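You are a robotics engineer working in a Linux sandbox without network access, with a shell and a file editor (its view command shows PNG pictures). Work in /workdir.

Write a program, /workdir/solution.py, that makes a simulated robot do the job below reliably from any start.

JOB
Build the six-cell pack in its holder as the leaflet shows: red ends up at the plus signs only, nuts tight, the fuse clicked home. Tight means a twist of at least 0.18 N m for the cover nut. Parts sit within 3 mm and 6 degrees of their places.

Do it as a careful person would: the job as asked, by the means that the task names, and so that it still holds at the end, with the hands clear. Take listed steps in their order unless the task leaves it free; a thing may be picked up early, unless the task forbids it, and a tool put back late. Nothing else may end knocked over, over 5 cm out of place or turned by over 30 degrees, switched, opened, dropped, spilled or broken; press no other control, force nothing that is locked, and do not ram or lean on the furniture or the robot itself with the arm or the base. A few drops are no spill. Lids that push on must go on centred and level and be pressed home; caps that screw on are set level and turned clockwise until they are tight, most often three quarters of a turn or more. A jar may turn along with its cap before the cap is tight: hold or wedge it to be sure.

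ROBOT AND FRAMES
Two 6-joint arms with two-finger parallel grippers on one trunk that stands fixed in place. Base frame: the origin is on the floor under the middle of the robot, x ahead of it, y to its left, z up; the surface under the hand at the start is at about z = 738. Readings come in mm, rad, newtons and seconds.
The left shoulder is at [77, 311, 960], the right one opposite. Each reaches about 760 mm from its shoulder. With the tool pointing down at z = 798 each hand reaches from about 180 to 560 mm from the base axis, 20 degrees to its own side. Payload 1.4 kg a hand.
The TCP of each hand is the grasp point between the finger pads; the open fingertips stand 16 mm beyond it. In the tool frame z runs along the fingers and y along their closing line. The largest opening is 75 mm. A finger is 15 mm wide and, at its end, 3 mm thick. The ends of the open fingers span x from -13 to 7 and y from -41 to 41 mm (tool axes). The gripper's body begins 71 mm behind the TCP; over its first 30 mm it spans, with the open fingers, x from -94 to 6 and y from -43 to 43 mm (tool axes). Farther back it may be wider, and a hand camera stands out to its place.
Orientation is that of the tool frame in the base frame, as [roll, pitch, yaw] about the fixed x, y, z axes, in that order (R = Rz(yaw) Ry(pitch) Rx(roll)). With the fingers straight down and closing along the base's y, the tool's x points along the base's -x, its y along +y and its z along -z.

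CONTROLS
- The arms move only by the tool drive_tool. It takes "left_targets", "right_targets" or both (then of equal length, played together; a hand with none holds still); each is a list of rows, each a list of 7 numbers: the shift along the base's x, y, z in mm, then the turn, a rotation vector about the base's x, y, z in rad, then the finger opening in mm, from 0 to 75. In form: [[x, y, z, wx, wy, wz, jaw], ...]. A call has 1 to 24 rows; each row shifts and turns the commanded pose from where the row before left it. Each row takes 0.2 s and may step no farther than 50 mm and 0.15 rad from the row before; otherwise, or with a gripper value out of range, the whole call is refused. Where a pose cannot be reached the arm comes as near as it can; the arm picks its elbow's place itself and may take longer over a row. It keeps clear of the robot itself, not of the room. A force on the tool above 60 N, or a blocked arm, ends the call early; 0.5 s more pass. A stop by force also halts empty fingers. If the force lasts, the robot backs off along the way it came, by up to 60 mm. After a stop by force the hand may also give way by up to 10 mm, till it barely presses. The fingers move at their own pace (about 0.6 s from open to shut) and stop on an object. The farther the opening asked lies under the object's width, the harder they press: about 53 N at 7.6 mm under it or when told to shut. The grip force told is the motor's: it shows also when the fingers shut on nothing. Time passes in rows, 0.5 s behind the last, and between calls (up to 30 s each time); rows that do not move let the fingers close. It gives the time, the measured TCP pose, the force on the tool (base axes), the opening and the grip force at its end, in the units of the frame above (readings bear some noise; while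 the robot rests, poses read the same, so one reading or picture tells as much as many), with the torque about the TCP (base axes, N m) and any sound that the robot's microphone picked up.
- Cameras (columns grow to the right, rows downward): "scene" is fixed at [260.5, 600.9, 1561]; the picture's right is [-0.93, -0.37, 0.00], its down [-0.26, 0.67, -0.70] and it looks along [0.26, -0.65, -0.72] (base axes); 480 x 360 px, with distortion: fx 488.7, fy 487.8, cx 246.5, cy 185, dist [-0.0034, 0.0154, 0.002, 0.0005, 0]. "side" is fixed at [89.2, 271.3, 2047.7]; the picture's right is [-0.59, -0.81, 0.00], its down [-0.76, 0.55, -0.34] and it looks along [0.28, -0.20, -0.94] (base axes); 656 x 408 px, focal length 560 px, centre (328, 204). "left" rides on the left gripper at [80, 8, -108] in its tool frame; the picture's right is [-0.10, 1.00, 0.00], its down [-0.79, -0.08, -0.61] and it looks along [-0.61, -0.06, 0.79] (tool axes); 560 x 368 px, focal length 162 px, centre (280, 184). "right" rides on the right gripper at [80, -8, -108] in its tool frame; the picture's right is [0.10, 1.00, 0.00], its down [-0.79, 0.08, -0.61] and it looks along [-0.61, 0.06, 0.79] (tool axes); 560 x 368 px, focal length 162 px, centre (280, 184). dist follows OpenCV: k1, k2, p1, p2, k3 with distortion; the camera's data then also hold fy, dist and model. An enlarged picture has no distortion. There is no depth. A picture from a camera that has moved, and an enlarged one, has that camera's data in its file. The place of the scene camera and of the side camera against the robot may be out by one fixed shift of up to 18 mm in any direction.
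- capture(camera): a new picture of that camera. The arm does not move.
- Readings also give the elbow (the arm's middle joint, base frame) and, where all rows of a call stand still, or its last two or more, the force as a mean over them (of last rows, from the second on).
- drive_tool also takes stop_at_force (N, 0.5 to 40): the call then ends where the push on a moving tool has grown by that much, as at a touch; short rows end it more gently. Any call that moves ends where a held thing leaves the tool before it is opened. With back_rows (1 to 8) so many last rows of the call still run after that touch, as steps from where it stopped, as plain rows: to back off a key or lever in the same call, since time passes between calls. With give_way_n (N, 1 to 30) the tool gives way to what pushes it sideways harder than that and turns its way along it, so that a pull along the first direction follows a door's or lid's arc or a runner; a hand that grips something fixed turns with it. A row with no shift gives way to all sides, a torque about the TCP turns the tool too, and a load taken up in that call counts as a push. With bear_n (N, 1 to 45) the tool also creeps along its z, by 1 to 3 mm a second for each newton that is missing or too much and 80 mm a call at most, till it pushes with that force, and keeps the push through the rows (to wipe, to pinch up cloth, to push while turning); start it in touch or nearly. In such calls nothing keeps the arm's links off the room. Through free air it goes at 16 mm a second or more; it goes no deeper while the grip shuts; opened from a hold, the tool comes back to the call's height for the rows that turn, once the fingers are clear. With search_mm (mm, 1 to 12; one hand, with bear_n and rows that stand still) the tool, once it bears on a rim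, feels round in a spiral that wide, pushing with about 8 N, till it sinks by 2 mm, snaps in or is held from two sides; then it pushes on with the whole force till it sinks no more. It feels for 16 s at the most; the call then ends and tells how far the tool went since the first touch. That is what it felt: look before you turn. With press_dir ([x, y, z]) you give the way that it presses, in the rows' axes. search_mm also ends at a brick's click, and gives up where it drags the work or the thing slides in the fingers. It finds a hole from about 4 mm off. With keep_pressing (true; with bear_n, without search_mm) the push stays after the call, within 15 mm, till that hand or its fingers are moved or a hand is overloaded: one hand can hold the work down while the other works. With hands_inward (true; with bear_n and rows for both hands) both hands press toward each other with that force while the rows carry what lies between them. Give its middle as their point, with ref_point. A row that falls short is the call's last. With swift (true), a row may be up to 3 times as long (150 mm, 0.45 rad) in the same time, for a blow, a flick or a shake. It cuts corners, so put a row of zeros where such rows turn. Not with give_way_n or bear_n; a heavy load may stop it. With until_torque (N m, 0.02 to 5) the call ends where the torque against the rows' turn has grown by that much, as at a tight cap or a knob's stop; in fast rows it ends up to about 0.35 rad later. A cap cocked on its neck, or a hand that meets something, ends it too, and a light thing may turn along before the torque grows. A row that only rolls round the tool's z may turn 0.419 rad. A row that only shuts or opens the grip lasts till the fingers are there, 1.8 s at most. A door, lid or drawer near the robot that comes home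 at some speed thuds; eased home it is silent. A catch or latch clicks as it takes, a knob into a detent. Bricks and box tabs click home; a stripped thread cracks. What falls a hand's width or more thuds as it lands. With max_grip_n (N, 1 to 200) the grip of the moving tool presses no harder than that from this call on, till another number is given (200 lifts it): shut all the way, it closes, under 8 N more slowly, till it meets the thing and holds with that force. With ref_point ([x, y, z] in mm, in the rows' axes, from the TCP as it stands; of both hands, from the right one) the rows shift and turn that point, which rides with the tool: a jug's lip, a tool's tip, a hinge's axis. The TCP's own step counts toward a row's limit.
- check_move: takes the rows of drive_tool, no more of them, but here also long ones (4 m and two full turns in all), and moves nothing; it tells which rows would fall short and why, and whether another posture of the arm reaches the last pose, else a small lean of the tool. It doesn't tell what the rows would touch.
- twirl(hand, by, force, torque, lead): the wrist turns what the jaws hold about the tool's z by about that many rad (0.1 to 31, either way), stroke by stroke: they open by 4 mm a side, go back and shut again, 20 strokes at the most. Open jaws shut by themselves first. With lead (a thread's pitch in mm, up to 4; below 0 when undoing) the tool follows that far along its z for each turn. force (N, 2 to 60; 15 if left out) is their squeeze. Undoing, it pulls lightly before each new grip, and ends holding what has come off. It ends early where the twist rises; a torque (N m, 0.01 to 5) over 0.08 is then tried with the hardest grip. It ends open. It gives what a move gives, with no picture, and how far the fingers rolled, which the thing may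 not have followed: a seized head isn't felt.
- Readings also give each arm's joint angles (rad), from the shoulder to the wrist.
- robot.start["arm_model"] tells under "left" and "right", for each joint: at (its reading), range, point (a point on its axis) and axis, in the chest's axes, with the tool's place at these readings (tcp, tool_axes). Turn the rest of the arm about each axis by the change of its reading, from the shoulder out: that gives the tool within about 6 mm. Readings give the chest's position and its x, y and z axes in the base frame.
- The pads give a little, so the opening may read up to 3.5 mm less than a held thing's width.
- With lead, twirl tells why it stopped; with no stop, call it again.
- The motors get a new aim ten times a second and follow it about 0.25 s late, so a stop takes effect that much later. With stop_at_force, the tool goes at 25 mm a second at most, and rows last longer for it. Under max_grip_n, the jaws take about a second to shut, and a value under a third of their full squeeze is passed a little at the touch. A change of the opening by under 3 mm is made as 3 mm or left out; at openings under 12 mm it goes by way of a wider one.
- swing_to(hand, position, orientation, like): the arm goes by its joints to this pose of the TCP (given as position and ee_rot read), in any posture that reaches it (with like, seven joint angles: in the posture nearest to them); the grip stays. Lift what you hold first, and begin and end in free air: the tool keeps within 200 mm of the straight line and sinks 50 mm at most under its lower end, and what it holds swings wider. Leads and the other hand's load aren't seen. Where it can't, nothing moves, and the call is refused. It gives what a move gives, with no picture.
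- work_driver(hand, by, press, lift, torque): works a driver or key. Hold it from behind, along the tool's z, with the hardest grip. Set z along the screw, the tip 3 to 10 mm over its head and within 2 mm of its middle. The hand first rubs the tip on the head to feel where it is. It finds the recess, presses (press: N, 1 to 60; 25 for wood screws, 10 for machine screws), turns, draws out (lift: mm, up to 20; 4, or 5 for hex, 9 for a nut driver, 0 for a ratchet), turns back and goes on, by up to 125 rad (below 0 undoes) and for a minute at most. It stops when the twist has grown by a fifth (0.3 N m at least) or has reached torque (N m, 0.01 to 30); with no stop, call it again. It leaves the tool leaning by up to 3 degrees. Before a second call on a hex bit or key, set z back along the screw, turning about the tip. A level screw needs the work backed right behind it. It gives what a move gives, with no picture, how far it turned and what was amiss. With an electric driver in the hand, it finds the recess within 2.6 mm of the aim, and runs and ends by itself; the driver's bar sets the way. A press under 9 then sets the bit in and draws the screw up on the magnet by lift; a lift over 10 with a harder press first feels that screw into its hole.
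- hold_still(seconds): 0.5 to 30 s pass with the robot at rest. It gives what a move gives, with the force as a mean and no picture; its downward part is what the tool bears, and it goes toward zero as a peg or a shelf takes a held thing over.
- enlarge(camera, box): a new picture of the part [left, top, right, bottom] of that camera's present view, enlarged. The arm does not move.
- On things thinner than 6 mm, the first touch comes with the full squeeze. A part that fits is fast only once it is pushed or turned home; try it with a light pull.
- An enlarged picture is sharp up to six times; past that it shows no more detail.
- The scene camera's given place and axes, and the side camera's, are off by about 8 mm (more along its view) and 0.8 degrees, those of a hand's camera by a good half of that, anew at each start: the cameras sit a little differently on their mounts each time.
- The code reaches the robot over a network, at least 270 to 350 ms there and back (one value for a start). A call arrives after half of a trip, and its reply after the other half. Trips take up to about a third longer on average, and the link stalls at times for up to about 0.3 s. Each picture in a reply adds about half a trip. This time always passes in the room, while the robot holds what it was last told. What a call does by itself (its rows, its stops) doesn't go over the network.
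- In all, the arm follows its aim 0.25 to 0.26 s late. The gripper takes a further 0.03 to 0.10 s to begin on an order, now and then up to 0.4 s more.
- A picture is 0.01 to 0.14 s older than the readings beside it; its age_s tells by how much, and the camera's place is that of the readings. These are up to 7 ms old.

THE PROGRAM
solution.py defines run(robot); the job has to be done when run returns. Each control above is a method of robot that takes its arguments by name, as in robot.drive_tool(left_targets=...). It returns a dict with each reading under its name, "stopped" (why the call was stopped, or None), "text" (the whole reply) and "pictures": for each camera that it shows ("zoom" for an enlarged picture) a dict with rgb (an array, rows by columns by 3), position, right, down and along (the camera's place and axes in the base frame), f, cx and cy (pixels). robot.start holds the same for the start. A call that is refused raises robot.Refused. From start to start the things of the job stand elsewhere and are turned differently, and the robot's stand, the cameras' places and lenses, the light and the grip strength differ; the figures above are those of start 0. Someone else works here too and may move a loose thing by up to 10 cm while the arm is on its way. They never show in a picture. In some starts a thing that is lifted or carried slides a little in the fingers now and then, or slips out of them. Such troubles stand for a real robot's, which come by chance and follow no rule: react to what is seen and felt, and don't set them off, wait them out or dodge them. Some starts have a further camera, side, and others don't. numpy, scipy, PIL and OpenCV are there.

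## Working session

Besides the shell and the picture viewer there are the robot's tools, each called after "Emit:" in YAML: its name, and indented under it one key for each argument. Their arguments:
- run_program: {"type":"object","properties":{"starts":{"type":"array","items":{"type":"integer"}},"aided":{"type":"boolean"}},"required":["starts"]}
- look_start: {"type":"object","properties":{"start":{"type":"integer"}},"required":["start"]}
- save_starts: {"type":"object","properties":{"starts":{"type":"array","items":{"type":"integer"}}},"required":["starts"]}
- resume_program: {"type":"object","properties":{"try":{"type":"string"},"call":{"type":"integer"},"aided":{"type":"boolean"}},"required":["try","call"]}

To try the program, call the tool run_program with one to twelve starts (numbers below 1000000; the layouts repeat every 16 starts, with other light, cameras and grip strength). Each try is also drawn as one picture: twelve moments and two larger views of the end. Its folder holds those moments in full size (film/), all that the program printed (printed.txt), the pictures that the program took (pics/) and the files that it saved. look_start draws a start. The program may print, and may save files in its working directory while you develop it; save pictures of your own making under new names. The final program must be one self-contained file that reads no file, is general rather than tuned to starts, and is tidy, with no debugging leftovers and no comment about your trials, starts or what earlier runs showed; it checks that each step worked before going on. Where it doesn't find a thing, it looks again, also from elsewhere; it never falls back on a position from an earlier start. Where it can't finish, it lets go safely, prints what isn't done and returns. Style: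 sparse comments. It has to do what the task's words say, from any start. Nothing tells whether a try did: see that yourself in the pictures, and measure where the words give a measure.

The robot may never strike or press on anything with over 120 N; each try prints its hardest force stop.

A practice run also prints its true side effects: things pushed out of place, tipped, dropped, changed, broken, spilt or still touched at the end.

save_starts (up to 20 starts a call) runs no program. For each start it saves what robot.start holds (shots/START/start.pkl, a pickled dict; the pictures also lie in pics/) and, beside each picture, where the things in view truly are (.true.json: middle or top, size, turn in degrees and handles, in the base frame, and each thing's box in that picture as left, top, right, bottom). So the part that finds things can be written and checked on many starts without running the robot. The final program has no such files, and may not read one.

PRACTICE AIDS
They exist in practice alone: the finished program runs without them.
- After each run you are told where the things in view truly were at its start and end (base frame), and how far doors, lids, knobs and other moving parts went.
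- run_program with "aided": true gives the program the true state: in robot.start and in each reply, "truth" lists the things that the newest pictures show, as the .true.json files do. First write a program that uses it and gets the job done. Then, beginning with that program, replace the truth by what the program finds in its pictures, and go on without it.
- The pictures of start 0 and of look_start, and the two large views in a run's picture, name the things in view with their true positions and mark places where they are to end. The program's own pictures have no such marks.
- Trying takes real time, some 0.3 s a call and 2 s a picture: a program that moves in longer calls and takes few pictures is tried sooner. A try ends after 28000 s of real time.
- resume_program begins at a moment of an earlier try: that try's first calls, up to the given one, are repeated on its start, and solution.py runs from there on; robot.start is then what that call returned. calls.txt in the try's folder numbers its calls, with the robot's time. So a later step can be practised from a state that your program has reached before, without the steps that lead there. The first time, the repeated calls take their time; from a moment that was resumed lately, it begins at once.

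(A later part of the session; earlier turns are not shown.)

```bash
cd /workdir && cat src/c_shapes.py src/d_arm.py
```

```text
# ---------------------------------------------------------------- the things
# Holder and case: origin on the plate under the case's middle, x toward the yellow plug, signs at -y.

PLATE, DECK, PITCH, POST, POST_TOP = 8.6, 30.3, 24.5, 46.0, 95.2
CELL_R, CELL_H, CELL_SEAT = 10.5, 70.0, 4.0
BOARD_W, BOARD_H, COVER_H, SOCKET_H, NUT_H = 49.0, 6.0, 54.3, 12.0, 12.0
BOTH = (-1, 1)

HOLDER = [box((0, 0, -PLATE / 2), (159.2, 109.7, PLATE), "wood", 2.5)]
HOLDER += [drum(71 * s, 46.3 * t, 3.5, 0, 1.5, "metal", rims=(1,), sides=False) for s in BOTH for t in BOTH]
HOLDER += [box((0, 33.6 * s, 4.6), (121, 4, 9.2), "white", 2.5) for s in BOTH]
HOLDER += [box((58.5 * s, 0, 4.6), (4, 63.2, 9.2), "white", 2.5) for s in BOTH]

CASE = [box((0, 0, DECK / 2), (109.3, 59.7, DECK), "case", 2), box((59.2, 0, 22), (9, 15.6, 8.2), "yellow")]
CASE += [drum(POST * s, 0, 2.35, DECK, POST_TOP, "metal", 2, rims=(1,)) for s in BOTH]
CASE += [spot(i * PITCH, s * PITCH / 2, 11.77, DECK, "hole", 2) for i in (-1, 0, 1) for s in BOTH]
CASE += [box((i * PITCH, -29.85, 20.1), (16.1, 0.1, 14.2), "red" if i else "white") for i in (-1, 0, 1)]
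CASE += [box((s * PITCH, -29.85, 20.1), size, "white") for s in BOTH for size in ((10.5, 0.2, 2.7), (2.7, 0.2, 10.5))]
CASE += [box((0, -29.85, 20.1), (10.4, 0.2, 2.5), "hole")]

PLUS_CELL = [drum(0, 0, CELL_R, 0, 58.2, "teal"), drum(0, 0, CELL_R, 58.2, 68.3, "red", rims=()),
             drum(0, 0, 9.75, 68.3, 69.8, "red", 1, rims=(1,), sides=False), spot(0, 0, 8.05, 69.8, "white", 1),
             drum(0, 0, 4.0, 69.8, 70.4, "metal", 1, rims=(1,), sides=False)]
MINUS_CELL = [drum(0, 0, CELL_R, 0.5, 11.8, "red"), drum(0, 0, CELL_R, 11.8, 69, "teal", rims=()),
              drum(0, 0, 9.75, 69, 70, "teal", 1, rims=(1,), sides=False), spot(0, 0, 8.03, 70, "metal", 0.7)]

BOARD = [box((0, 0, BOARD_H / 2), (102, BOARD_W, BOARD_H), "white"), box((0, 0, 6.75), (77.9, 46.8, 1.5), "green")]
BOARD += [box((i * PITCH, 0, 7.75), (6.9, 31.9, 0.5), "metal") for i in (-1, 0, 1)]
BOARD += [box((12.3 * s, 12 * t, 8.2), (6, 6, 0.1), "case") for s in BOTH for t in BOTH]
BOARD += [drum(POST * s, 0, 4.7, BOARD_H, 8.1, "brass", 1, sides=False) for s in BOTH]
BOARD += [spot(POST * s, 0, 2.8, 8.1, "metal", 1) for s in BOTH]
BOARD += [box((45, 15.45 * s, 7), (11, 15.9, 2), "yellow") for s in BOTH]

COVER = [box((0, 0, 25.9), (110.2, 58, 51.8), "glass", 2), box((0, 0, 53.05), (110.2, 58, 2.5), "lid"),
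         box((0, 0, COVER_H + SOCKET_H / 2), (32.7, 10.5, SOCKET_H), "lid", 1)]
COVER += [spot(POST * s, 0, 3.05, COVER_H, "metal", 0.8) for s in BOTH]

NUT = [drum(0, 0, 9, 0, 11, "red", 1, rims=(0,)), drum(0, 0, 8, 11, NUT_H, "red", 1, rims=(1,), sides=False),
       spot(0, 0, 2.85, NUT_H, "hole", 0.7)]

FUSE = [box((0, 0, 10.1), (29, 9, 20.2), "orange", 1)] + [box((7.9 * s, 0, -5.75), (7.6, 1, 11.5), "metal", 1) for s in BOTH]

CELL_BLOCK = [box((0, 0, 13), (223.5, 51.8, 26), "block", 3)] + [spot(36 * i - 90, 0, 12, 26, "brass", 2) for i in range(6)]
FUSE_BLOCK = [box((0, 0, 3.4), (56, 45.7, 6.8), "block"), box((0, 0, 12.6), (36.7, 14.3, 11.7), "block")]


def fingers(opening):
    """Both fingers in the tool frame."""
    shape = []
    for s in BOTH:
        def at(x, out, z):
            return x, s * (opening / 2 + 0.0236 * (16 - z) + out), z

        tip, heel, bend, back = at(5.5, 0, 16), at(-5.5, 0, 16), at(-21, 0, 0), at(-52.5, 0, -45)
        outer, knee, root = at(5.5, 3, 16), at(6, 6.8, -10.8), at(7, 24.7, -62)
        shape.append(Solid([tip, heel, bend, back, outer, knee, at(-5.5, 3, 16), at(-21, 4.2, 0), at(-52.5, 5.7, -45),
                            at(6.7, 0, -45), at(6.7, 6.8, -45)], "finger",
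                           [(tip, heel), (heel, bend), (bend, back), (outer, knee), (tip, outer)], 0.6))
        shape.append(Solid([knee, root, at(6, 0, -10.8), at(7, 0, -62), at(-60, 0, -62), at(-60, 24.7, -62)], "finger",
                           [(knee, root)]))
    return shape


# ------------------------------------------------------------------ one arm

STIFFNESS = np.array([80.0, 80.0, 80.0, 10.0, 10.0, 10.0])
NO_LOAD = np.zeros(6)


class Setback(Exception):
    """A step did not come off."""


def glide(A, B, step, least=1):
    """Poses along the straight way from A to B, at most step (mm) apart."""
    shift, turn = B[:3, 3] - A[:3, 3], rotvec(B @ inv(A))
    n = max(least, int(max(norm(shift), 280 * norm(turn)) / step) + 1)
    return [pose(A[:3, 3] + t * shift, rot(t * turn) @ A[:3, :3]) for t in np.arange(1, n + 1) / n]


def sweep(hand, A, B, step):
    """The same with the joints turning evenly, easing in and out."""
    qa, qb = joints(hand, A), joints(hand, B)
    for n in itertools.count(1):
        path = [forward(hand, qa + (qb - qa) * (1 - np.cos(t)) / 2) for t in np.linspace(0, np.pi, n + 1)]
        if all(len(glide(a, b, step)) == 1 for a, b in itertools.pairwise(path)):
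            return path[1:]


def wrench(force, arm=(0, 0, 0), torque=(0, 0, 0)):
    """A load for the tool to exert: a force that acts at arm (mm) from it, and a torque."""
    return np.r_[force, np.cross(arm, force) / 1000 + torque]


class Arm:
    """Works in true poses: the offsets of the joints and of the camera's mount are learnt from pictures.

    The joints are springs, so a load is exerted by aiming each of them that much beyond the goal.
    """

    def __init__(self, robot, hand):
        self.robot, self.hand, self.reply = robot, hand, robot.start
        self.lens = robot.start["pictures"][hand]
        self.errors, self.jaw, self.held, self.hold = np.zeros(12), 75.0, None, None
        self.relax()
        self.mount = inv(self.T) @ camera_pose(self.lens)

    def read(self, name):
        return np.array(self.reply[f"{self.hand}_{name}"], float)

    @property
    def reading(self):
        return pose(self.read("position"), Rotation.from_euler("xyz", self.read("ee_rot")).as_matrix())

    @property
    def T(self):
        return forward(self.hand, joints(self.hand, self.reading) + self.errors[:6])

    @property
    def eye(self):
        """The camera in the tool frame."""
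        return self.mount @ twist(self.errors[6:])

    @property
    def width(self):
        return float(self.read("width"))

    def relax(self):
        self.aim, self.goal, self.sag, self.load = self.reading, self.T, np.zeros(6), NO_LOAD

    def play(self, path, jaws=None, loads=None, **options):
        """Drives through the poses, with an opening and a load for each. False if the call was stopped."""
        rows, aim = [], self.aim
        for T, jaw, load in zip(path, jaws or [self.jaw] * len(path), loads or [self.load] * len(path)):
            q = joints(self.hand, T)
            if q is None:
                raise Setback("out of reach")
            for step in glide(aim, forward(self.hand, q - self.errors[:6] + self.sag + levers(self.hand, q) @ load / STIFFNESS), 41):
                rows.append([*(step[:3, 3] - aim[:3, 3]), *rotvec(step @ inv(aim)), jaw])
                aim = step
        for i in range(0, len(rows), 24):
            self.reply = self.robot.drive_tool(**{f"{self.hand}_targets": np.array(rows[i:i + 24]).tolist()}, **options)
            self.jaw = rows[i:i + 24][-1][6]
            if self.reply["stopped"]:
                self.relax()
                return False
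        self.aim, self.goal, self.load = aim, T, load
        return True

    def move(self, T, step=20, load=None, rows=1, **options):
        """Straight to a pose, the load changing evenly on the way."""
        path = glide(self.goal, T, step, rows)
        loads = np.linspace(self.load, self.load if load is None else load, len(path) + 1)[1:]
        return self.play(path, loads=list(loads), **options)

    def shift(self, d, step=20, **options):
        return self.move(shifted(self.goal, d), step, **options)

    def settle(self):
        """Takes the place where the tool has come to rest as its goal."""
        self.sag = np.clip(self.sag + joints(self.hand, self.goal) - joints(self.hand, self.T), -0.02, 0.02)
        self.goal = self.T

    def trim(self, within=1.5, tries=3):
        """Takes up what the soft joints leave between the tool and its goal."""
        goal = self.goal
        for _ in range(tries):
            miss = untwist(inv(goal) @ self.T)
            if max(norm(miss[:3]), 100 * norm(miss[3:])) < within:
                break
            self.settle()
            self.move(goal)

    def grip(self, jaw, force=200):
        self.play([self.goal], [float(np.clip(jaw, 0, 75))], max_grip_n=force)

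    def look(self, points, pad=3):
        """An enlarged picture that holds these points, as far as the camera can see them."""
        whole = View(self.lens, self.T @ self.eye)
        uv = np.clip(whole.project(points), 0, whole.size)
        size = whole.size * np.clip(((np.ptp(uv, axis=0) + 2 * pad) / whole.size).max(), 1 / 6, 1)
        corner = np.clip((uv.min(0) + uv.max(0) - size) / 2, 0, whole.size - size)
        return self.zoom(np.r_[corner, corner + size])

    def zoom(self, frame):
        picture = self.robot.enlarge(camera=self.hand, box=np.rint(frame).astype(int).tolist())["pictures"]["zoom"]
        q = joints(self.hand, camera_pose(picture) @ inv(self.mount))
        view = View(picture, forward(self.hand, q + self.errors[:6]) @ self.eye)
        view.arm, view.q, view.tool = self, q, view.T @ inv(self.eye)
        return view


class Calibration:
    """Solves for both arms' errors and the holder's pose from sightings of the holder and the fingers."""
    SIGMA = np.r_[[0.04] * 6, [4.0] * 3, [0.01] * 3]

    def __init__(self, arms):
        self.arms, self.sightings, self.holder = arms, [], None

    def add(self, arm, view, fit, on_hand=False):
        slack = spread(0.4, 0.5) if on_hand else spread(0.7, 0.1, fit.T, view.tool)
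        self.sightings.append((arm, None if on_hand else view.q, inv(fit.T) @ view.T,
                               np.linalg.inv(np.linalg.cholesky(2 * fit.cov() + slack))))
        if self.holder is None and not on_hand:
            self.holder = flat(fit.T[:3, 3], heading(fit.T[:3, 0]))
        start = np.r_[np.zeros(4), *(a.errors for a in self.arms)]
        best = least_squares(self.misfit, start, x_scale="jac", loss="soft_l1", f_scale=2.5, max_nfev=12).x
        for a, errors in zip(self.arms, best[4:].reshape(-1, 12)):
            a.goal = forward(a.hand, joints(a.hand, a.goal) + (errors - a.errors)[:6])
            a.errors = errors
        if self.holder is not None:
            self.holder = self.holder @ flat(best[:3], best[3])

    def misfit(self, v):
        errors = dict(zip(self.arms, v[4:].reshape(-1, 12)))
        rest = [v[:4] / (100, 100, 100, 1), *(e / self.SIGMA for e in errors.values())]
        for arm, q, camera, whiten in self.sightings:
            eye = arm.mount @ twist(errors[arm][6:])
            if q is not None:
                eye = inv(self.holder @ flat(v[:3], v[3])) @ forward(arm.hand, q + errors[arm][:6]) @ eye
            rest.append(whiten @ untwist(camera @ inv(eye)))
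        return np.concatenate(rest)
```

```bash
cd /workdir && cat src/e_plan.py src/f_bench.py
```

```text
# ------------------------------------------------------ clearance and grasps

class Hull:
    """Convex pieces that stand for a body when clearances are reckoned."""

    def __init__(self, solids, step=4.0):
        most = max(len(s.offsets) for s in solids)
        self.normals = np.array([np.resize(s.normals, (most, 3)) for s in solids])
        self.offsets = np.array([np.resize(s.offsets, most) for s in solids])
        self.middles, self.radii = np.array([s.middle for s in solids]), np.array([s.radius for s in solids])
        points = []
        for s in solids:
            faces = abs(s.corners @ s.normals.T - s.offsets) < 1e-3
            for i, j in itertools.combinations(range(len(s.corners)), 2):
                if (faces[i] & faces[j]).sum() > 1:
                    points.append(np.linspace(s.corners[i], s.corners[j], int(norm(s.corners[i] - s.corners[j]) / step) + 2))
        self.points = np.unique(np.vstack(points).round(1), axis=0)
        self.middle = self.points.mean(0)
        self.radius = norm(self.points - self.middle, axis=1).max()

    def distance(self, points, within):
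        points = points[norm(points - self.middle, axis=1) < self.radius + within]
        if not len(points):
            return within
        near = (norm(points.mean(0) - self.middles, axis=1) < self.radii + within + norm(np.ptp(points, axis=0)))
        planes = points @ self.normals[near].reshape(-1, 3).T - self.offsets[near].ravel()
        return planes.reshape(len(points), near.sum(), self.offsets.shape[1]).max(2).min(initial=within)

    def gap(self, T, other, at, within=25.0):
        M = inv(at) @ T
        if norm(apply(M, self.middle) - other.middle) > self.radius + other.radius + within:
            return within
        return min(other.distance(apply(M, self.points), within), self.distance(apply(inv(M), other.points), within))


def slab(low, high):
    return Solid(list(itertools.product(*zip(low, high))), "table")


def prism(x, y, r, z0, z1):
    a = (np.arange(8) + 0.5) * np.pi / 4
    return Solid([(x + 1.04 * r * np.cos(t), y + 1.04 * r * np.sin(t), z) for t in a for z in (z0, z1)], "table")


@functools.cache
def finger_hull(opening):
    return Hull(fingers(opening), 3)


def wrist_hull():
    stalk = Solid([(x, y, z + h) for x, z in ((-20, -160), (80, -108)) for y in (-12, 12) for h in (-10, 10)], "table")
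    return Hull([slab((-96, -64, -101), (8, 64, -58)), prism(-44, 0, 40, -170, -101), prism(-44, 0, 62, -270, -150),
                 slab((63, -24, -125), (97, 24, -91)), stalk], 8)


WRIST = wrist_hull()
TILTS = rad(np.arange(-35, 71, 5))
PINCH = np.array([-1.5, 0, 8.5])
TIP_CORNERS = np.array([(x, y, 16) for x in (-5.5, 5.5) for y in (-1, 1)])


class Kind:
    """grips: (closing axis, middle, width) in the thing's own frame. turns: the yaws that leave it looking the same."""

    def __init__(self, name, shape, solids, grips=(), turns=1):
        self.name, self.shape, self.hull, self.grips = name, shape, Hull(solids), grips
        self.turns = [flat((0, 0, 0), k * 2 * np.pi / turns) for k in range(turns)]
        self.round = turns > 2


def round_kind(name, shape, r, height, grip_height):
    return Kind(name, shape, [prism(0, 0, r, 0, height)], [(EX, EZ * grip_height, 2 * r)], 24)


PLUS = round_kind("red-up cell", PLUS_CELL, CELL_R, CELL_H, CELL_H - 5.5)
MINUS = round_kind("red-down cell", MINUS_CELL, CELL_R, CELL_H, CELL_H - 5.5)
THUMB_NUT = round_kind("nut", NUT, 9, NUT_H, 8)
CONTACT_BOARD = Kind("contact board", BOARD, [slab((-51, -24.4, 0), (51, 24.4, 8))], [(EY, EZ * 5, BOARD_W)])
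PACK_COVER = Kind("cover", COVER, [slab((-55, -29, 0), (55, 29, COVER_H)), slab((-16.4, -5, COVER_H), (16.4, 5, COVER_H + SOCKET_H))],
                  [(EY, EZ * (COVER_H - 12), 58), (EX, EZ * (COVER_H + 8), 32.8), (EY, EZ * (COVER_H + 8), 10.5)], 2)
PLUG_FUSE = Kind("fuse", FUSE, [slab((-14.5, -4.5, 0), (14.5, 4.5, 20.2)), slab((-11.7, -0.5, -11.5), (11.7, 0.5, 0))],
                 [(EX, EZ * 13, 29)], 2)
PLATE_KIND = Kind("holder", HOLDER, [slab((-80, -55, -PLATE), (80, 55, 1)), slab((-60.5, -35.6, 0), (60.5, 35.6, 9.2))])
CELL_CASE = Kind("case", CASE, [slab((-55, -30, 0), (64, 30, DECK)), *(prism(POST * s, 0, 2.4, DECK, POST_TOP) for s in BOTH)])
CELL_RACK = Kind("cell block", CELL_BLOCK, [slab((-112, -26, 0), (112, 26, 26))], turns=2)
FUSE_RACK = Kind("fuse block", FUSE_BLOCK, [slab((-28, -23, 0), (28, 23, 7)), slab((-18.4, -7.2, 7), (18.4, 7.2, 18.5))], turns=2)


class Thing:
    def __init__(self, kind, T):
        self.kind, self.T = kind, T

    @property
    def corners(self):
        return apply(self.T, corners_of(self.kind.shape))

    @property
    def upright(self):
        return self.T[2, 2] > 0.9

    @property
    def face(self):
        """Its pose at the origin when it rests level on the same face as now."""
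        if self.upright:
            return np.eye(4)
        return pose(EZ * self.kind.hull.points[:, 1].max().clip(0, CELL_R), rot(EX * np.sign(self.T[2, 1]) * np.pi / 2))


def clearance(T, opening, things, table):
    """The room (mm) round the fingers, and round the rest of the hand, at this pose."""
    tips = finger_hull(round(opening))
    return (min((tips.gap(T, t.kind.hull, t.T) for t in things), default=25.0),
            min([apply(T, WRIST.points)[:, 2].min() - table, *(WRIST.gap(T, t.kind.hull, t.T) for t in things)]))


def comfort(hand, T, opening, things, table):
    """How well a pose suits an arm: 1 is easy, under 0 won't do."""
    free = leeway(hand, T)
    if free < 0.06 or (free := min(free, leeway(hand, shifted(T, 50 * EZ)) + 0.03)) < 0.06:
        return -1.0
    q = joints(hand, T)
    tips, rest = clearance(T, opening, things, table)
    marks = np.array([(free - 0.06) / 0.3, (q[2] - 0.6) / 0.6, (tips - 0.5) / 5, (rest - 4) / 16])
    if marks.min() < 0:
        return -1.0
    return 0.3 + min(1.0, marks.min()) + 0.05 * np.minimum(marks, 1).sum() - 0.08 * (abs(q[4] - np.pi / 2) + abs(T[2, 0] + 0.4))


def grasps(kind, face):
    """(width, tool pose in the thing's frame) for each way to pinch a thing that rests like face."""
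    for (axis, middle, width), sign, tilt in itertools.product(kind.grips, BOTH, TILTS):
        if sign > 0 or not kind.round or face[2, 2] < 0.9:
            P = tool((0, 0, 0), heading(sign * face[:3, :3] @ axis) - np.pi / 2, tilt)
            P = shifted(P, apply(face, middle) - apply(P, PINCH))
            yield width, inv(face) @ shifted(P, EZ * max(0.0, 1 - apply(P, TIP_CORNERS)[:, 2].min()))


def beads(hand, T):
    """An arm as a string of balls, the fingertips first: middles and radii."""
    frames = links(hand, joints(hand, T))
    elbow, wrist = frames[2][:3, 3], frames[3][:3, 3]
    middles = np.vstack([apply(T, [(-5, 0, -15), (80, 0, -108), (-35, 0, -80), (-44, 0, -170)]),
                         np.linspace(wrist, elbow, 5)])
    return middles, np.array([45, 30, 75, 60, 55, 50, 50, 50, 60])


def apart(a, b):
    return (norm(a[0][:, None] - b[0], axis=2) - a[1][:, None] - b[1]).min()


def vantage(watcher, worker, T, target, whole):
    """A pose from which one hand's camera sees what the other hand does at T, and the whole work; or None."""
    middles, radii = busy = beads(worker.hand, T)
    own_ray, best = unit(target - apply(T, worker.eye[:3, 3])), (-np.inf, None)
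    for far, rise, bearing in itertools.product((230, 280, 340), rad((25, 38)), rad(np.arange(-120, 121, 10))):
        ray = rot(EZ * bearing) @ rot(EY * rise) @ EX
        along = np.clip((target - middles[1:]) @ ray, 0, far)
        open_view = (norm(target - np.outer(along, ray) - middles[1:], axis=1) - radii[1:]).min()
        across = abs(np.sin(bearing - heading(own_ray)))
        worth = 2 * min(across, 1.5 - across) - far / 300 + min(open_view, 30) / 30
        for aside, tilt in itertools.product(rad((0, -20, 20, -35, 35)), rad((35, 45, 25, 55, 15))):
            if worth < best[0]:
                break
            P = tool((0, 0, 0), bearing + aside, tilt)
            P = shifted(P, target - far * ray - apply(P, watcher.eye[:3, 3]))
            view = View(watcher.lens, P @ watcher.eye)
            cut = 1 - view.inside(view.project(whole)).mean()
            _, down, ahead = ray @ view.T[:3, :3]
            if (worth - cut > best[0] and -0.7 * ahead < down < -0.2 * ahead and P[2, 3] > target[2] + 45
                    and leeway(watcher.hand, P) > 0.15 and joints(watcher.hand, P)[2] > 0.7
                    and apart(beads(watcher.hand, P), busy) > 45):
                best = worth - cut, P
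    return best[1]


# ----------------------------------------------------- seeing and handling

PARK = {hand: tool((250, 400 * s, 950), rad(10 * s), 0) for hand, s in SIDE.items()}


Plan = collections.namedtuple("Plan", "ease arm width start goal grasp")
EASE = operator.attrgetter("ease")


class Bench:
    """What lies where, and the moves that are the same for every part."""

    def __init__(self, robot):
        self.robot, self.things, self.table = robot, [], 738.0
        self.arms = [Arm(robot, hand) for hand in SIDE]

    def rest(self, thing):
        return [t for t in self.things if t is not thing]

    def scenery(self, arm, view, thing):
        """The other bodies that may hide a thing, or lie behind it."""
        near = [t for t in self.rest(thing) if norm(t.T[:2, 3] - thing.T[:2, 3]) < 260]
        return [(fingers(round(arm.width, 1)), view.tool, 1.5), *((t.kind.shape, t.T, 0.0) for t in near)]

    def fit(self, arm, view, thing, cov, slack, guesses=None):
        """Updates a thing's pose if the view shows it."""
        fit = locate(view, thing.kind.shape, guesses or [thing.T], cov, slack, self.scenery(arm, view, thing))
        seen = fit.score > 0.5 and fit.count > 25
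        if seen:
            thing.T = fit.T
        return seen

    def sight(self, arm, thing, slack):
        """Looks at a thing that rests on something."""
        view = arm.look(np.vstack([thing.corners + d for d in slack * np.array([EX, -EX, EY, -EY])]))
        turn = 0.1 if thing.kind.round else slack
        return self.fit(arm, view, thing, spread((slack, slack, 1.5), (0.4, 0.4, turn), thing.T, flat(thing.T[:3, 3])), slack)

    def sight_held(self, arm, thing, hold, slack, view=None):
        """The held thing's pose in the tool frame, seen afresh."""
        thing.T = arm.T @ hold
        view = view or arm.look(np.vstack([thing.corners + d for d in slack * np.vstack([np.eye(3), -np.eye(3)])]))
        thing.T = view.tool @ hold
        cov = spread((slack, 0.5, slack), (0.7, slack, 0.7), thing.T, view.tool @ pose(PINCH))
        if not self.fit(arm, view, thing, cov, 1.5 * slack):
            raise Setback(f"the {thing.kind.name} is not in the fingers as it was taken")
        return inv(view.tool) @ thing.T

    def travel(self, arm, T, hang=20.0):
        """Up, across and down again; hang is how far the load reaches below the tool."""
        for other in self.arms:
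            if other is not arm and norm(other.goal - PARK[other.hand]) > 30:
                self.cross(other, PARK[other.hand], 20.0)
        self.cross(arm, T, hang)

    def cross(self, arm, T, hang):
        ceiling = self.table + 135 + hang
        ends = []
        for P in (arm.goal, T):
            low = min(P[2, 3], apply(P, WRIST.points)[:, 2].min() + hang - 10)
            lifts = [shifted(P, EZ * h) for h in np.linspace(max(0, ceiling - low), 0, 8)]
            ends.append(next((L for L in lifts if leeway(arm.hand, L) > 0.03), P))
        path = glide(arm.goal, ends[0], 25) + sweep(arm.hand, *ends, 35) + glide(ends[1], T, 25)
        if not arm.play(path):
            raise Setback("the arm was stopped on its way")

    def ease(self, thing, arm, width, T):
        return comfort(arm.hand, T, width + 8, self.rest(thing), self.table)

    def endings(self, thing, goals, raised=0.0):
        """Every grasp with which an arm can set the thing at one of the goals."""
        plans = [max((Plan(self.ease(thing, arm, width, shifted(T @ G, EZ * raised)), arm, width, None, T, G) for T in goals),
                     key=EASE) for arm in self.arms for width, G in grasps(thing.kind, thing.face)]
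        return [p for p in plans if p.ease > 0]

    def join(self, thing, endings, starts):
        """The best of these grasps for a thing that lies at one of the starts, or None."""
        best = None
        for plan in sorted(endings, key=EASE, reverse=True):
            if best and plan.ease + 0.2 * (plan.ease + 1.5) < best.ease:
                break
            for T in starts:
                here = self.ease(thing, plan.arm, plan.width, T @ plan.grasp)
                ease = min(here, plan.ease) + 0.2 * (here + plan.ease)
                if here > 0 and (best is None or ease > best.ease):
                    best = plan._replace(ease=ease, start=T)
        return best

    def starts(self, thing):
        return [thing.T @ S for S in thing.kind.turns] if thing.kind.round and thing.upright else [thing.T]

    def stopover(self, thing, endings):
        """A plan that sets the thing down where one of the endings can take it up again, or None."""
        spots = [flat((x, y, self.table), yaw) @ thing.face for x in range(290, 500, 50) for y in range(-300, 301, 60)
                 for yaw in rad(np.arange(0, 360, 30))]
        spots = [T for T in spots if all(thing.kind.hull.gap(T, t.kind.hull, t.T, 31) > 30 for t in self.rest(thing))]
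        onward = sorted(filter(None, (self.join(thing, endings, [T]) for T in spots)), key=EASE, reverse=True)
        takings, best = self.endings(thing, self.starts(thing)), None
        for second in onward[:80]:
            first = self.join(thing, takings, [second.start])
            if first and (best is None or min(first.ease, second.ease) > best.ease + 0.02):
                best = first._replace(ease=min(first.ease, second.ease), start=first.goal, goal=first.start)
        return best
```

```bash
cd /workdir && cat exp/common.py
```

```text
def truth(robot,name):
    return [t for t in robot.start['truth'] if t['name']==name and t['centre'][1]<600]
PARK={h:tool((250,400*s,950),rad(10*s),0) for h,s in SIDE.items()}
def travel(arm,T): 
    arm.play(sweep(arm.hand,arm.goal,T,38))
def own(arm,view): return [(fingers(arm.width),view.tool,2)]
def setup(robot,hands=('left','right')):
    arms=[Arm(robot,h) for h in SIDE]; cal=Calibration(arms); A={a.hand:a for a in arms}
    for a in arms: travel(a,PARK[a.hand])
    c=truth(robot,'cell case')[0]; H=flat(np.r_[c['centre'][:2],c['foot_top_z'][0]],rad(c['yaw']))@flat((-4.5,0,0))
    shape=HOLDER+CASE
    for a in arms:
        if a.hand not in hands: continue
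        s=SIDE[a.hand]; travel(a,tool((300,350*s,950),0,0)); a.grip(30)
        v=a.look(apply(a.T,[(0,-25,25),(0,25,25),(10,0,-25),(-30,0,-10)])); f=locate(v,fingers(a.width),[v.tool],spread(4,0.6,v.tool,v.T),12); cal.add(a,v,f,True); a.grip(75)
        az=heading(H[:3,3]-(60,300*s,0))
        for k,(d,yaw,tilt) in enumerate([((-90,40*s,190),0,20),((-30,0,150),35,40),((-30,0,150),-35,40),((-130,0,150),-50*s,5),((0,0,170),0,55),((-150,80*s,130),20*s,10)]):
            T=tool(H[:3,3]+d,az+rad(yaw),rad(tilt))
            if leeway(a.hand,T)<0.15: say('skip',k); continue
            travel(a,T); v=a.look(apply(H,corners_of(shape)),10)
            f=locate(v,shape,[H],spread(8,2,H,v.T)+spread(5,1),25,own(a,v))
            if f.score>0.6: cal.add(a,v,f); H=cal.holder
            say('   err',np.degrees(a.errors[:6]),a.errors[6:9],np.degrees(a.errors[9:]),show(H))
        travel(a,PARK[a.hand])
    say('resid',cal.misfit(np.r_[np.zeros(4),*(a.errors for a in arms)])[28:].reshape(-1,6))
    _pk.dump(([a.errors for a in arms],[a.mount for a in arms],H),open('cal.pkl','wb'))
    return A,H
def restore(robot,path):
    arms=[Arm(robot,h) for h in SIDE]; e,m,H=_pk.load(open(path,'rb'))
    for a,x,y in zip(arms,e,m): a.errors=x; a.mount=y; a.relax()
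    return {a.hand:a for a in arms},H
def true_things(H,n=0,hook=None):
    import json,glob
    out={}
    for f in glob.glob(f'/workdir/shots/{n}/pics/*.true.json'):
        for t in json.load(open(f))['things']: out[(t['name'],tuple(t['centre']))]=t
    ts=[t for t in out.values() if t['centre'][1]<600]; c=[t for t in ts if t['name']=='cell case'][0]
    if hook: H=hook(flat(np.r_[c['centre'][:2],c['foot_top_z'][0]],rad(c['yaw']))@flat((-4.5,0,0)))
    M=H@inv(flat(np.r_[c['centre'][:2],c['foot_top_z'][0]],rad(c['yaw']))@flat((-4.5,0,0))); res=[]
    for t in ts:
        k={'round cell':MINUS if t['tilt']==180 else PLUS,'contact board':CONTACT_BOARD,'pack cover':PACK_COVER,'cover nut':THUMB_NUT,'plug-in fuse':PLUG_FUSE,'fuse block':FUSE_RACK,'cell block':CELL_RACK}.get(t['name'])
        if k is None: continue
        T=M@flat(np.r_[t['centre'][:2],t['foot_top_z'][0]],rad(t['yaw']))
        if k is PLUG_FUSE: T=M@flat(t['centre'],rad(t['yaw']))@pose(R=rot(EX*rad(t['tilt'])))@pose((0,0,-4.35))
        if k is PLUS and t['tilt']==90: T=M@flat(t['centre'],rad(t['yaw']))@pose(R=rot(EZ*np.pi/2)@rot(EX*np.pi/2))@pose((0,0,-35))
        res.append(Thing(k,T))
    return res
KINDS={k.name:k for k in list(globals().values()) if isinstance(k,Kind)}
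def keep(b): _pk.dump([(t.kind.name,t.T) for t in b.things],open('things.pkl','wb'))
def resume(robot,n,cal,things):
    robot.start=dict(robot.start,pictures=_pk.load(open(f'/workdir/shots/{n}/start.pkl','rb'))['pictures'])
    b=world(robot,n,cal); b.things=[Thing(KINDS[k],T) for k,T in _pk.load(open(things,'rb'))]
    b.holder,b.case=one(b,PLATE_KIND),one(b,CELL_CASE)
    for a in b.arms: a.jaw=a.width if a.read('grip_force')<5 else 0
    return b
def one(b,kind): return [t for t in b.things if t.kind is kind][0]
def state(b,a,thing,hold,tag='',slack=2):
    thing.T=a.T@hold; v=a.look(np.vstack([thing.corners,b.case.corners])); thing.T=v.tool@hold
    b.fit(a,v,b.case,spread((4,4,2),(0.5,0.5,2)),3); hold=b.sight_held(a,thing,hold,slack,v); say('   STATE',tag,show(inv(b.case.T)@thing.T),'hold',show(hold)); return hold
def world(robot,n,cal):
    b=Bench(robot); A,H=restore(robot,cal); b.arms=list(A.values()); b.table=H[2,3]-PLATE
    b.holder,b.case=Thing(PLATE_KIND,H),Thing(CELL_CASE,H); b.things=true_things(H,n)+[b.holder,b.case]
    return b
def pick(b,thing,plan):
    a=plan.arm; G=plan.grasp; thing.T=plan.start; a.jaw=min(75,plan.width+14)
    up=max(thing.corners[:,2].max()+12-apply(thing.T@G,TIP_CORNERS)[:,2].min(),0)
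    b.travel(a,shifted(thing.T@G,EZ*(up+35)))
    assert b.sight(a,thing,12)
    a.move(shifted(thing.T@G,EZ*up),10); a.trim(); assert b.sight(a,thing,4)
    a.move(thing.T@G,8); a.trim(within=1.2); 
    hold=inv(a.T)@thing.T
    a.grip(0); a.shift(EZ*40,10)
    h2=b.sight_held(a,thing,hold,4); say('hold change',show(inv(hold)@h2))
    return h2
def servo(b,a,thing,hold,rel,tol=0.6,n=6):
    for i in range(n):
        thing.T=a.T@hold
        v=a.look(np.vstack([thing.corners,b.case.corners]))
        thing.T=v.tool@hold
        assert b.fit(a,v,b.case,spread((4,4,2),(0.5,0.5,2)),6 if i==0 else 3)
        hold=b.sight_held(a,thing,hold,1.5,v)
        want=b.case.T@rel
        if thing.kind.round: want=flat(want[:3,3],0)@pose(R=rot(between(thing.T[:3,2],EZ))@thing.T[:3,:3])
        e=untwist(inv(want)@thing.T); d=thing.T[:3,3]-want[:3,3]; say('   servo',d,np.degrees(e[3:]))
        if norm(d[:2])<tol and abs(d[2])<2: break
        a.goal=v.tool; a.move(want@inv(hold))
    return hold
def set_down(b,thing,plan,hold):
    a=plan.arm; T=plan.goal@inv(hold)
    b.travel(a,shifted(T,EZ*15),30); a.trim(); a.move(shifted(T,-EZ*2),4); thing.T=plan.goal
    a.grip(plan.width+14); a.shift(EZ*50,10); b.sight(a,thing,10)
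def fetch(b,thing,goals,raised=0):
    E=b.endings(thing,goals,raised); plan=b.join(thing,E,b.starts(thing))
    if plan is None:
        st=b.stopover(thing,E); say('VIA',st.arm.hand,showtool(st.start@st.grasp),showtool(st.goal@st.grasp)); set_down(b,thing,st,pick(b,thing,st))
        plan=b.join(thing,b.endings(thing,goals,raised),b.starts(thing))
    say('PLAN',plan.arm.hand,plan.ease,showtool(plan.start@plan.grasp),showtool(plan.goal@plan.grasp))
    return plan,pick(b,thing,plan)

class Gauge:
    def __init__(s,b,a,chain,watcher=None):
        s.b,s.a,s.chain=b,a,chain; s.skew={e:np.eye(4) for e in (a,watcher) if e}; s.drift=np.eye(4)
    def find(s,view,thing,D,guess,cov,slack):
        a=s.a
        oth=[(fingers(round(e.width,1)),view.tool if e is view.arm else D@a.held.T@inv(a.hold),1.5) for e in {view.arm,a}]
        oth+=[(t.kind.shape,D@t.T,0.0) for t in s.b.rest(thing) if norm(t.T[:2,3]-thing.T[:2,3])<150]
        return locate(view,thing.kind.shape,[guess],cov,slack,oth,1 if slack<4 else 3)
    def follow(s,view,slack):
        D,below=s.skew[view.arm],s.chain[0]; cov=spread(slack,0.4)
        for thing in s.chain:
            cov=carried(cov,thing.T,below.T)+spread((0.6,0.6,0.05),(0.05,0.05,0.5))
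            fit=s.find(view,thing,D,D@thing.T,cov,slack)
            if fit.good:
                if thing is not below:
                    M=inv(D)@fit.T; thing.T=flat((*M[:2,3],thing.T[2,3]),heading(M[:3,0]))
                D,cov=fit.T@inv(thing.T),fit.cov(cov)
            below=thing
        s.skew[view.arm]=D
        return D,cov
    def __call__(s,slack=3):
        a=s.a; thing=a.held; base=s.chain[-1]
        rel=inv(base.T)@s.drift@a.T@a.hold; thing.T=base.T@rel; est=[(rel,spread(3,0.6))]
        for e in s.skew:
            v=e.look(np.vstack([thing.corners,*(t.corners for t in s.chain)]),4); D,cov=s.follow(v,slack)
            f=s.find(v,thing,D,v.tool@a.hold if e is a else D@base.T@rel,spread(2*slack,3),slack)
            if f.good:
                if e is a: a.hold=inv(v.tool)@f.T; est[0]=(inv(base.T)@s.drift@f.T,est[0][1])
                est.append((inv(D@base.T)@f.T,f.cov(spread(10,5))+carried(cov,f.T,D@base.T)+spread(0.15,0.1))); say('     est',e.hand,show(est[-1][0]),np.sqrt(np.diag(est[-1][1]))[:3])
                rel=blend(est)
        thing.T=base.T@rel; s.drift=thing.T@inv(a.T@a.hold); say('   GAUGE',show(rel)); return rel
def wiggle(a,r,turns=3):
    t=np.linspace(0,1,24); k=r*np.sin(np.pi*t**1.6); w=2*np.pi*turns*t
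    a.play([shifted(a.goal,(x,y,0)) for x,y in zip(k*np.cos(w),k*np.sin(w))])
def feed(g,seat,mouth,off=(0,0),sink=2):
    a=g.a; t=a.held; base=g.chain[-1]; rel=g(7); push=0; L0=a.load
    for i in range(25):
        h=rel[2,3]-mouth
        if h<-sink: return True
        dz=np.clip(0.5*h+0.5,0.5,8)
        if h<1: push+=0.3
        if push>1.3: break
        want=base.T@pose((*(seat[:2,3]+off),rel[2,3]-dz),seat[:3,:3])
        if t.kind.round: want=pose(want[:3,3],rot(between(t.T[:3,2],want[:3,2]))@t.T[:3,:3])
        a.move(want@inv(t.T)@a.goal,3,load=L0+wrench(-EZ*push,t.T[:3,3]-a.T[:3,3])); rel=g()
    for r in (2.5,4):
        wiggle(a,r); say('WIGGLE',r); rel=g()
        if rel[2,3]-mouth<-sink: return True
    return False
def bring(b,t,seat,z,chain):
    plan,hold=fetch(b,t,[chain[-1].T@seat@S for S in t.kind.turns]); a=plan.arm; a.held,a.hold=t,hold
    seat=inv(chain[-1].T)@plan.goal; T=shifted(plan.goal,EZ*(z-seat[2,3]))@inv(hold); b.travel(a,T,max(20,(T[2,3]-(T@hold)[2,3]))); a.trim()
    o=[x for x in b.arms if x is not a][0]; X=apply(b.case.T,(seat[0,3],0,90)); P=vantage(o,a,T,X,np.vstack([b.holder.corners,apply(T@hold,t.kind.hull.points[::20])])); say('WATCH',showtool(P)); o.jaw=75; b.cross(o,P,20)
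    return a,seat,Gauge(b,a,chain,o)
```

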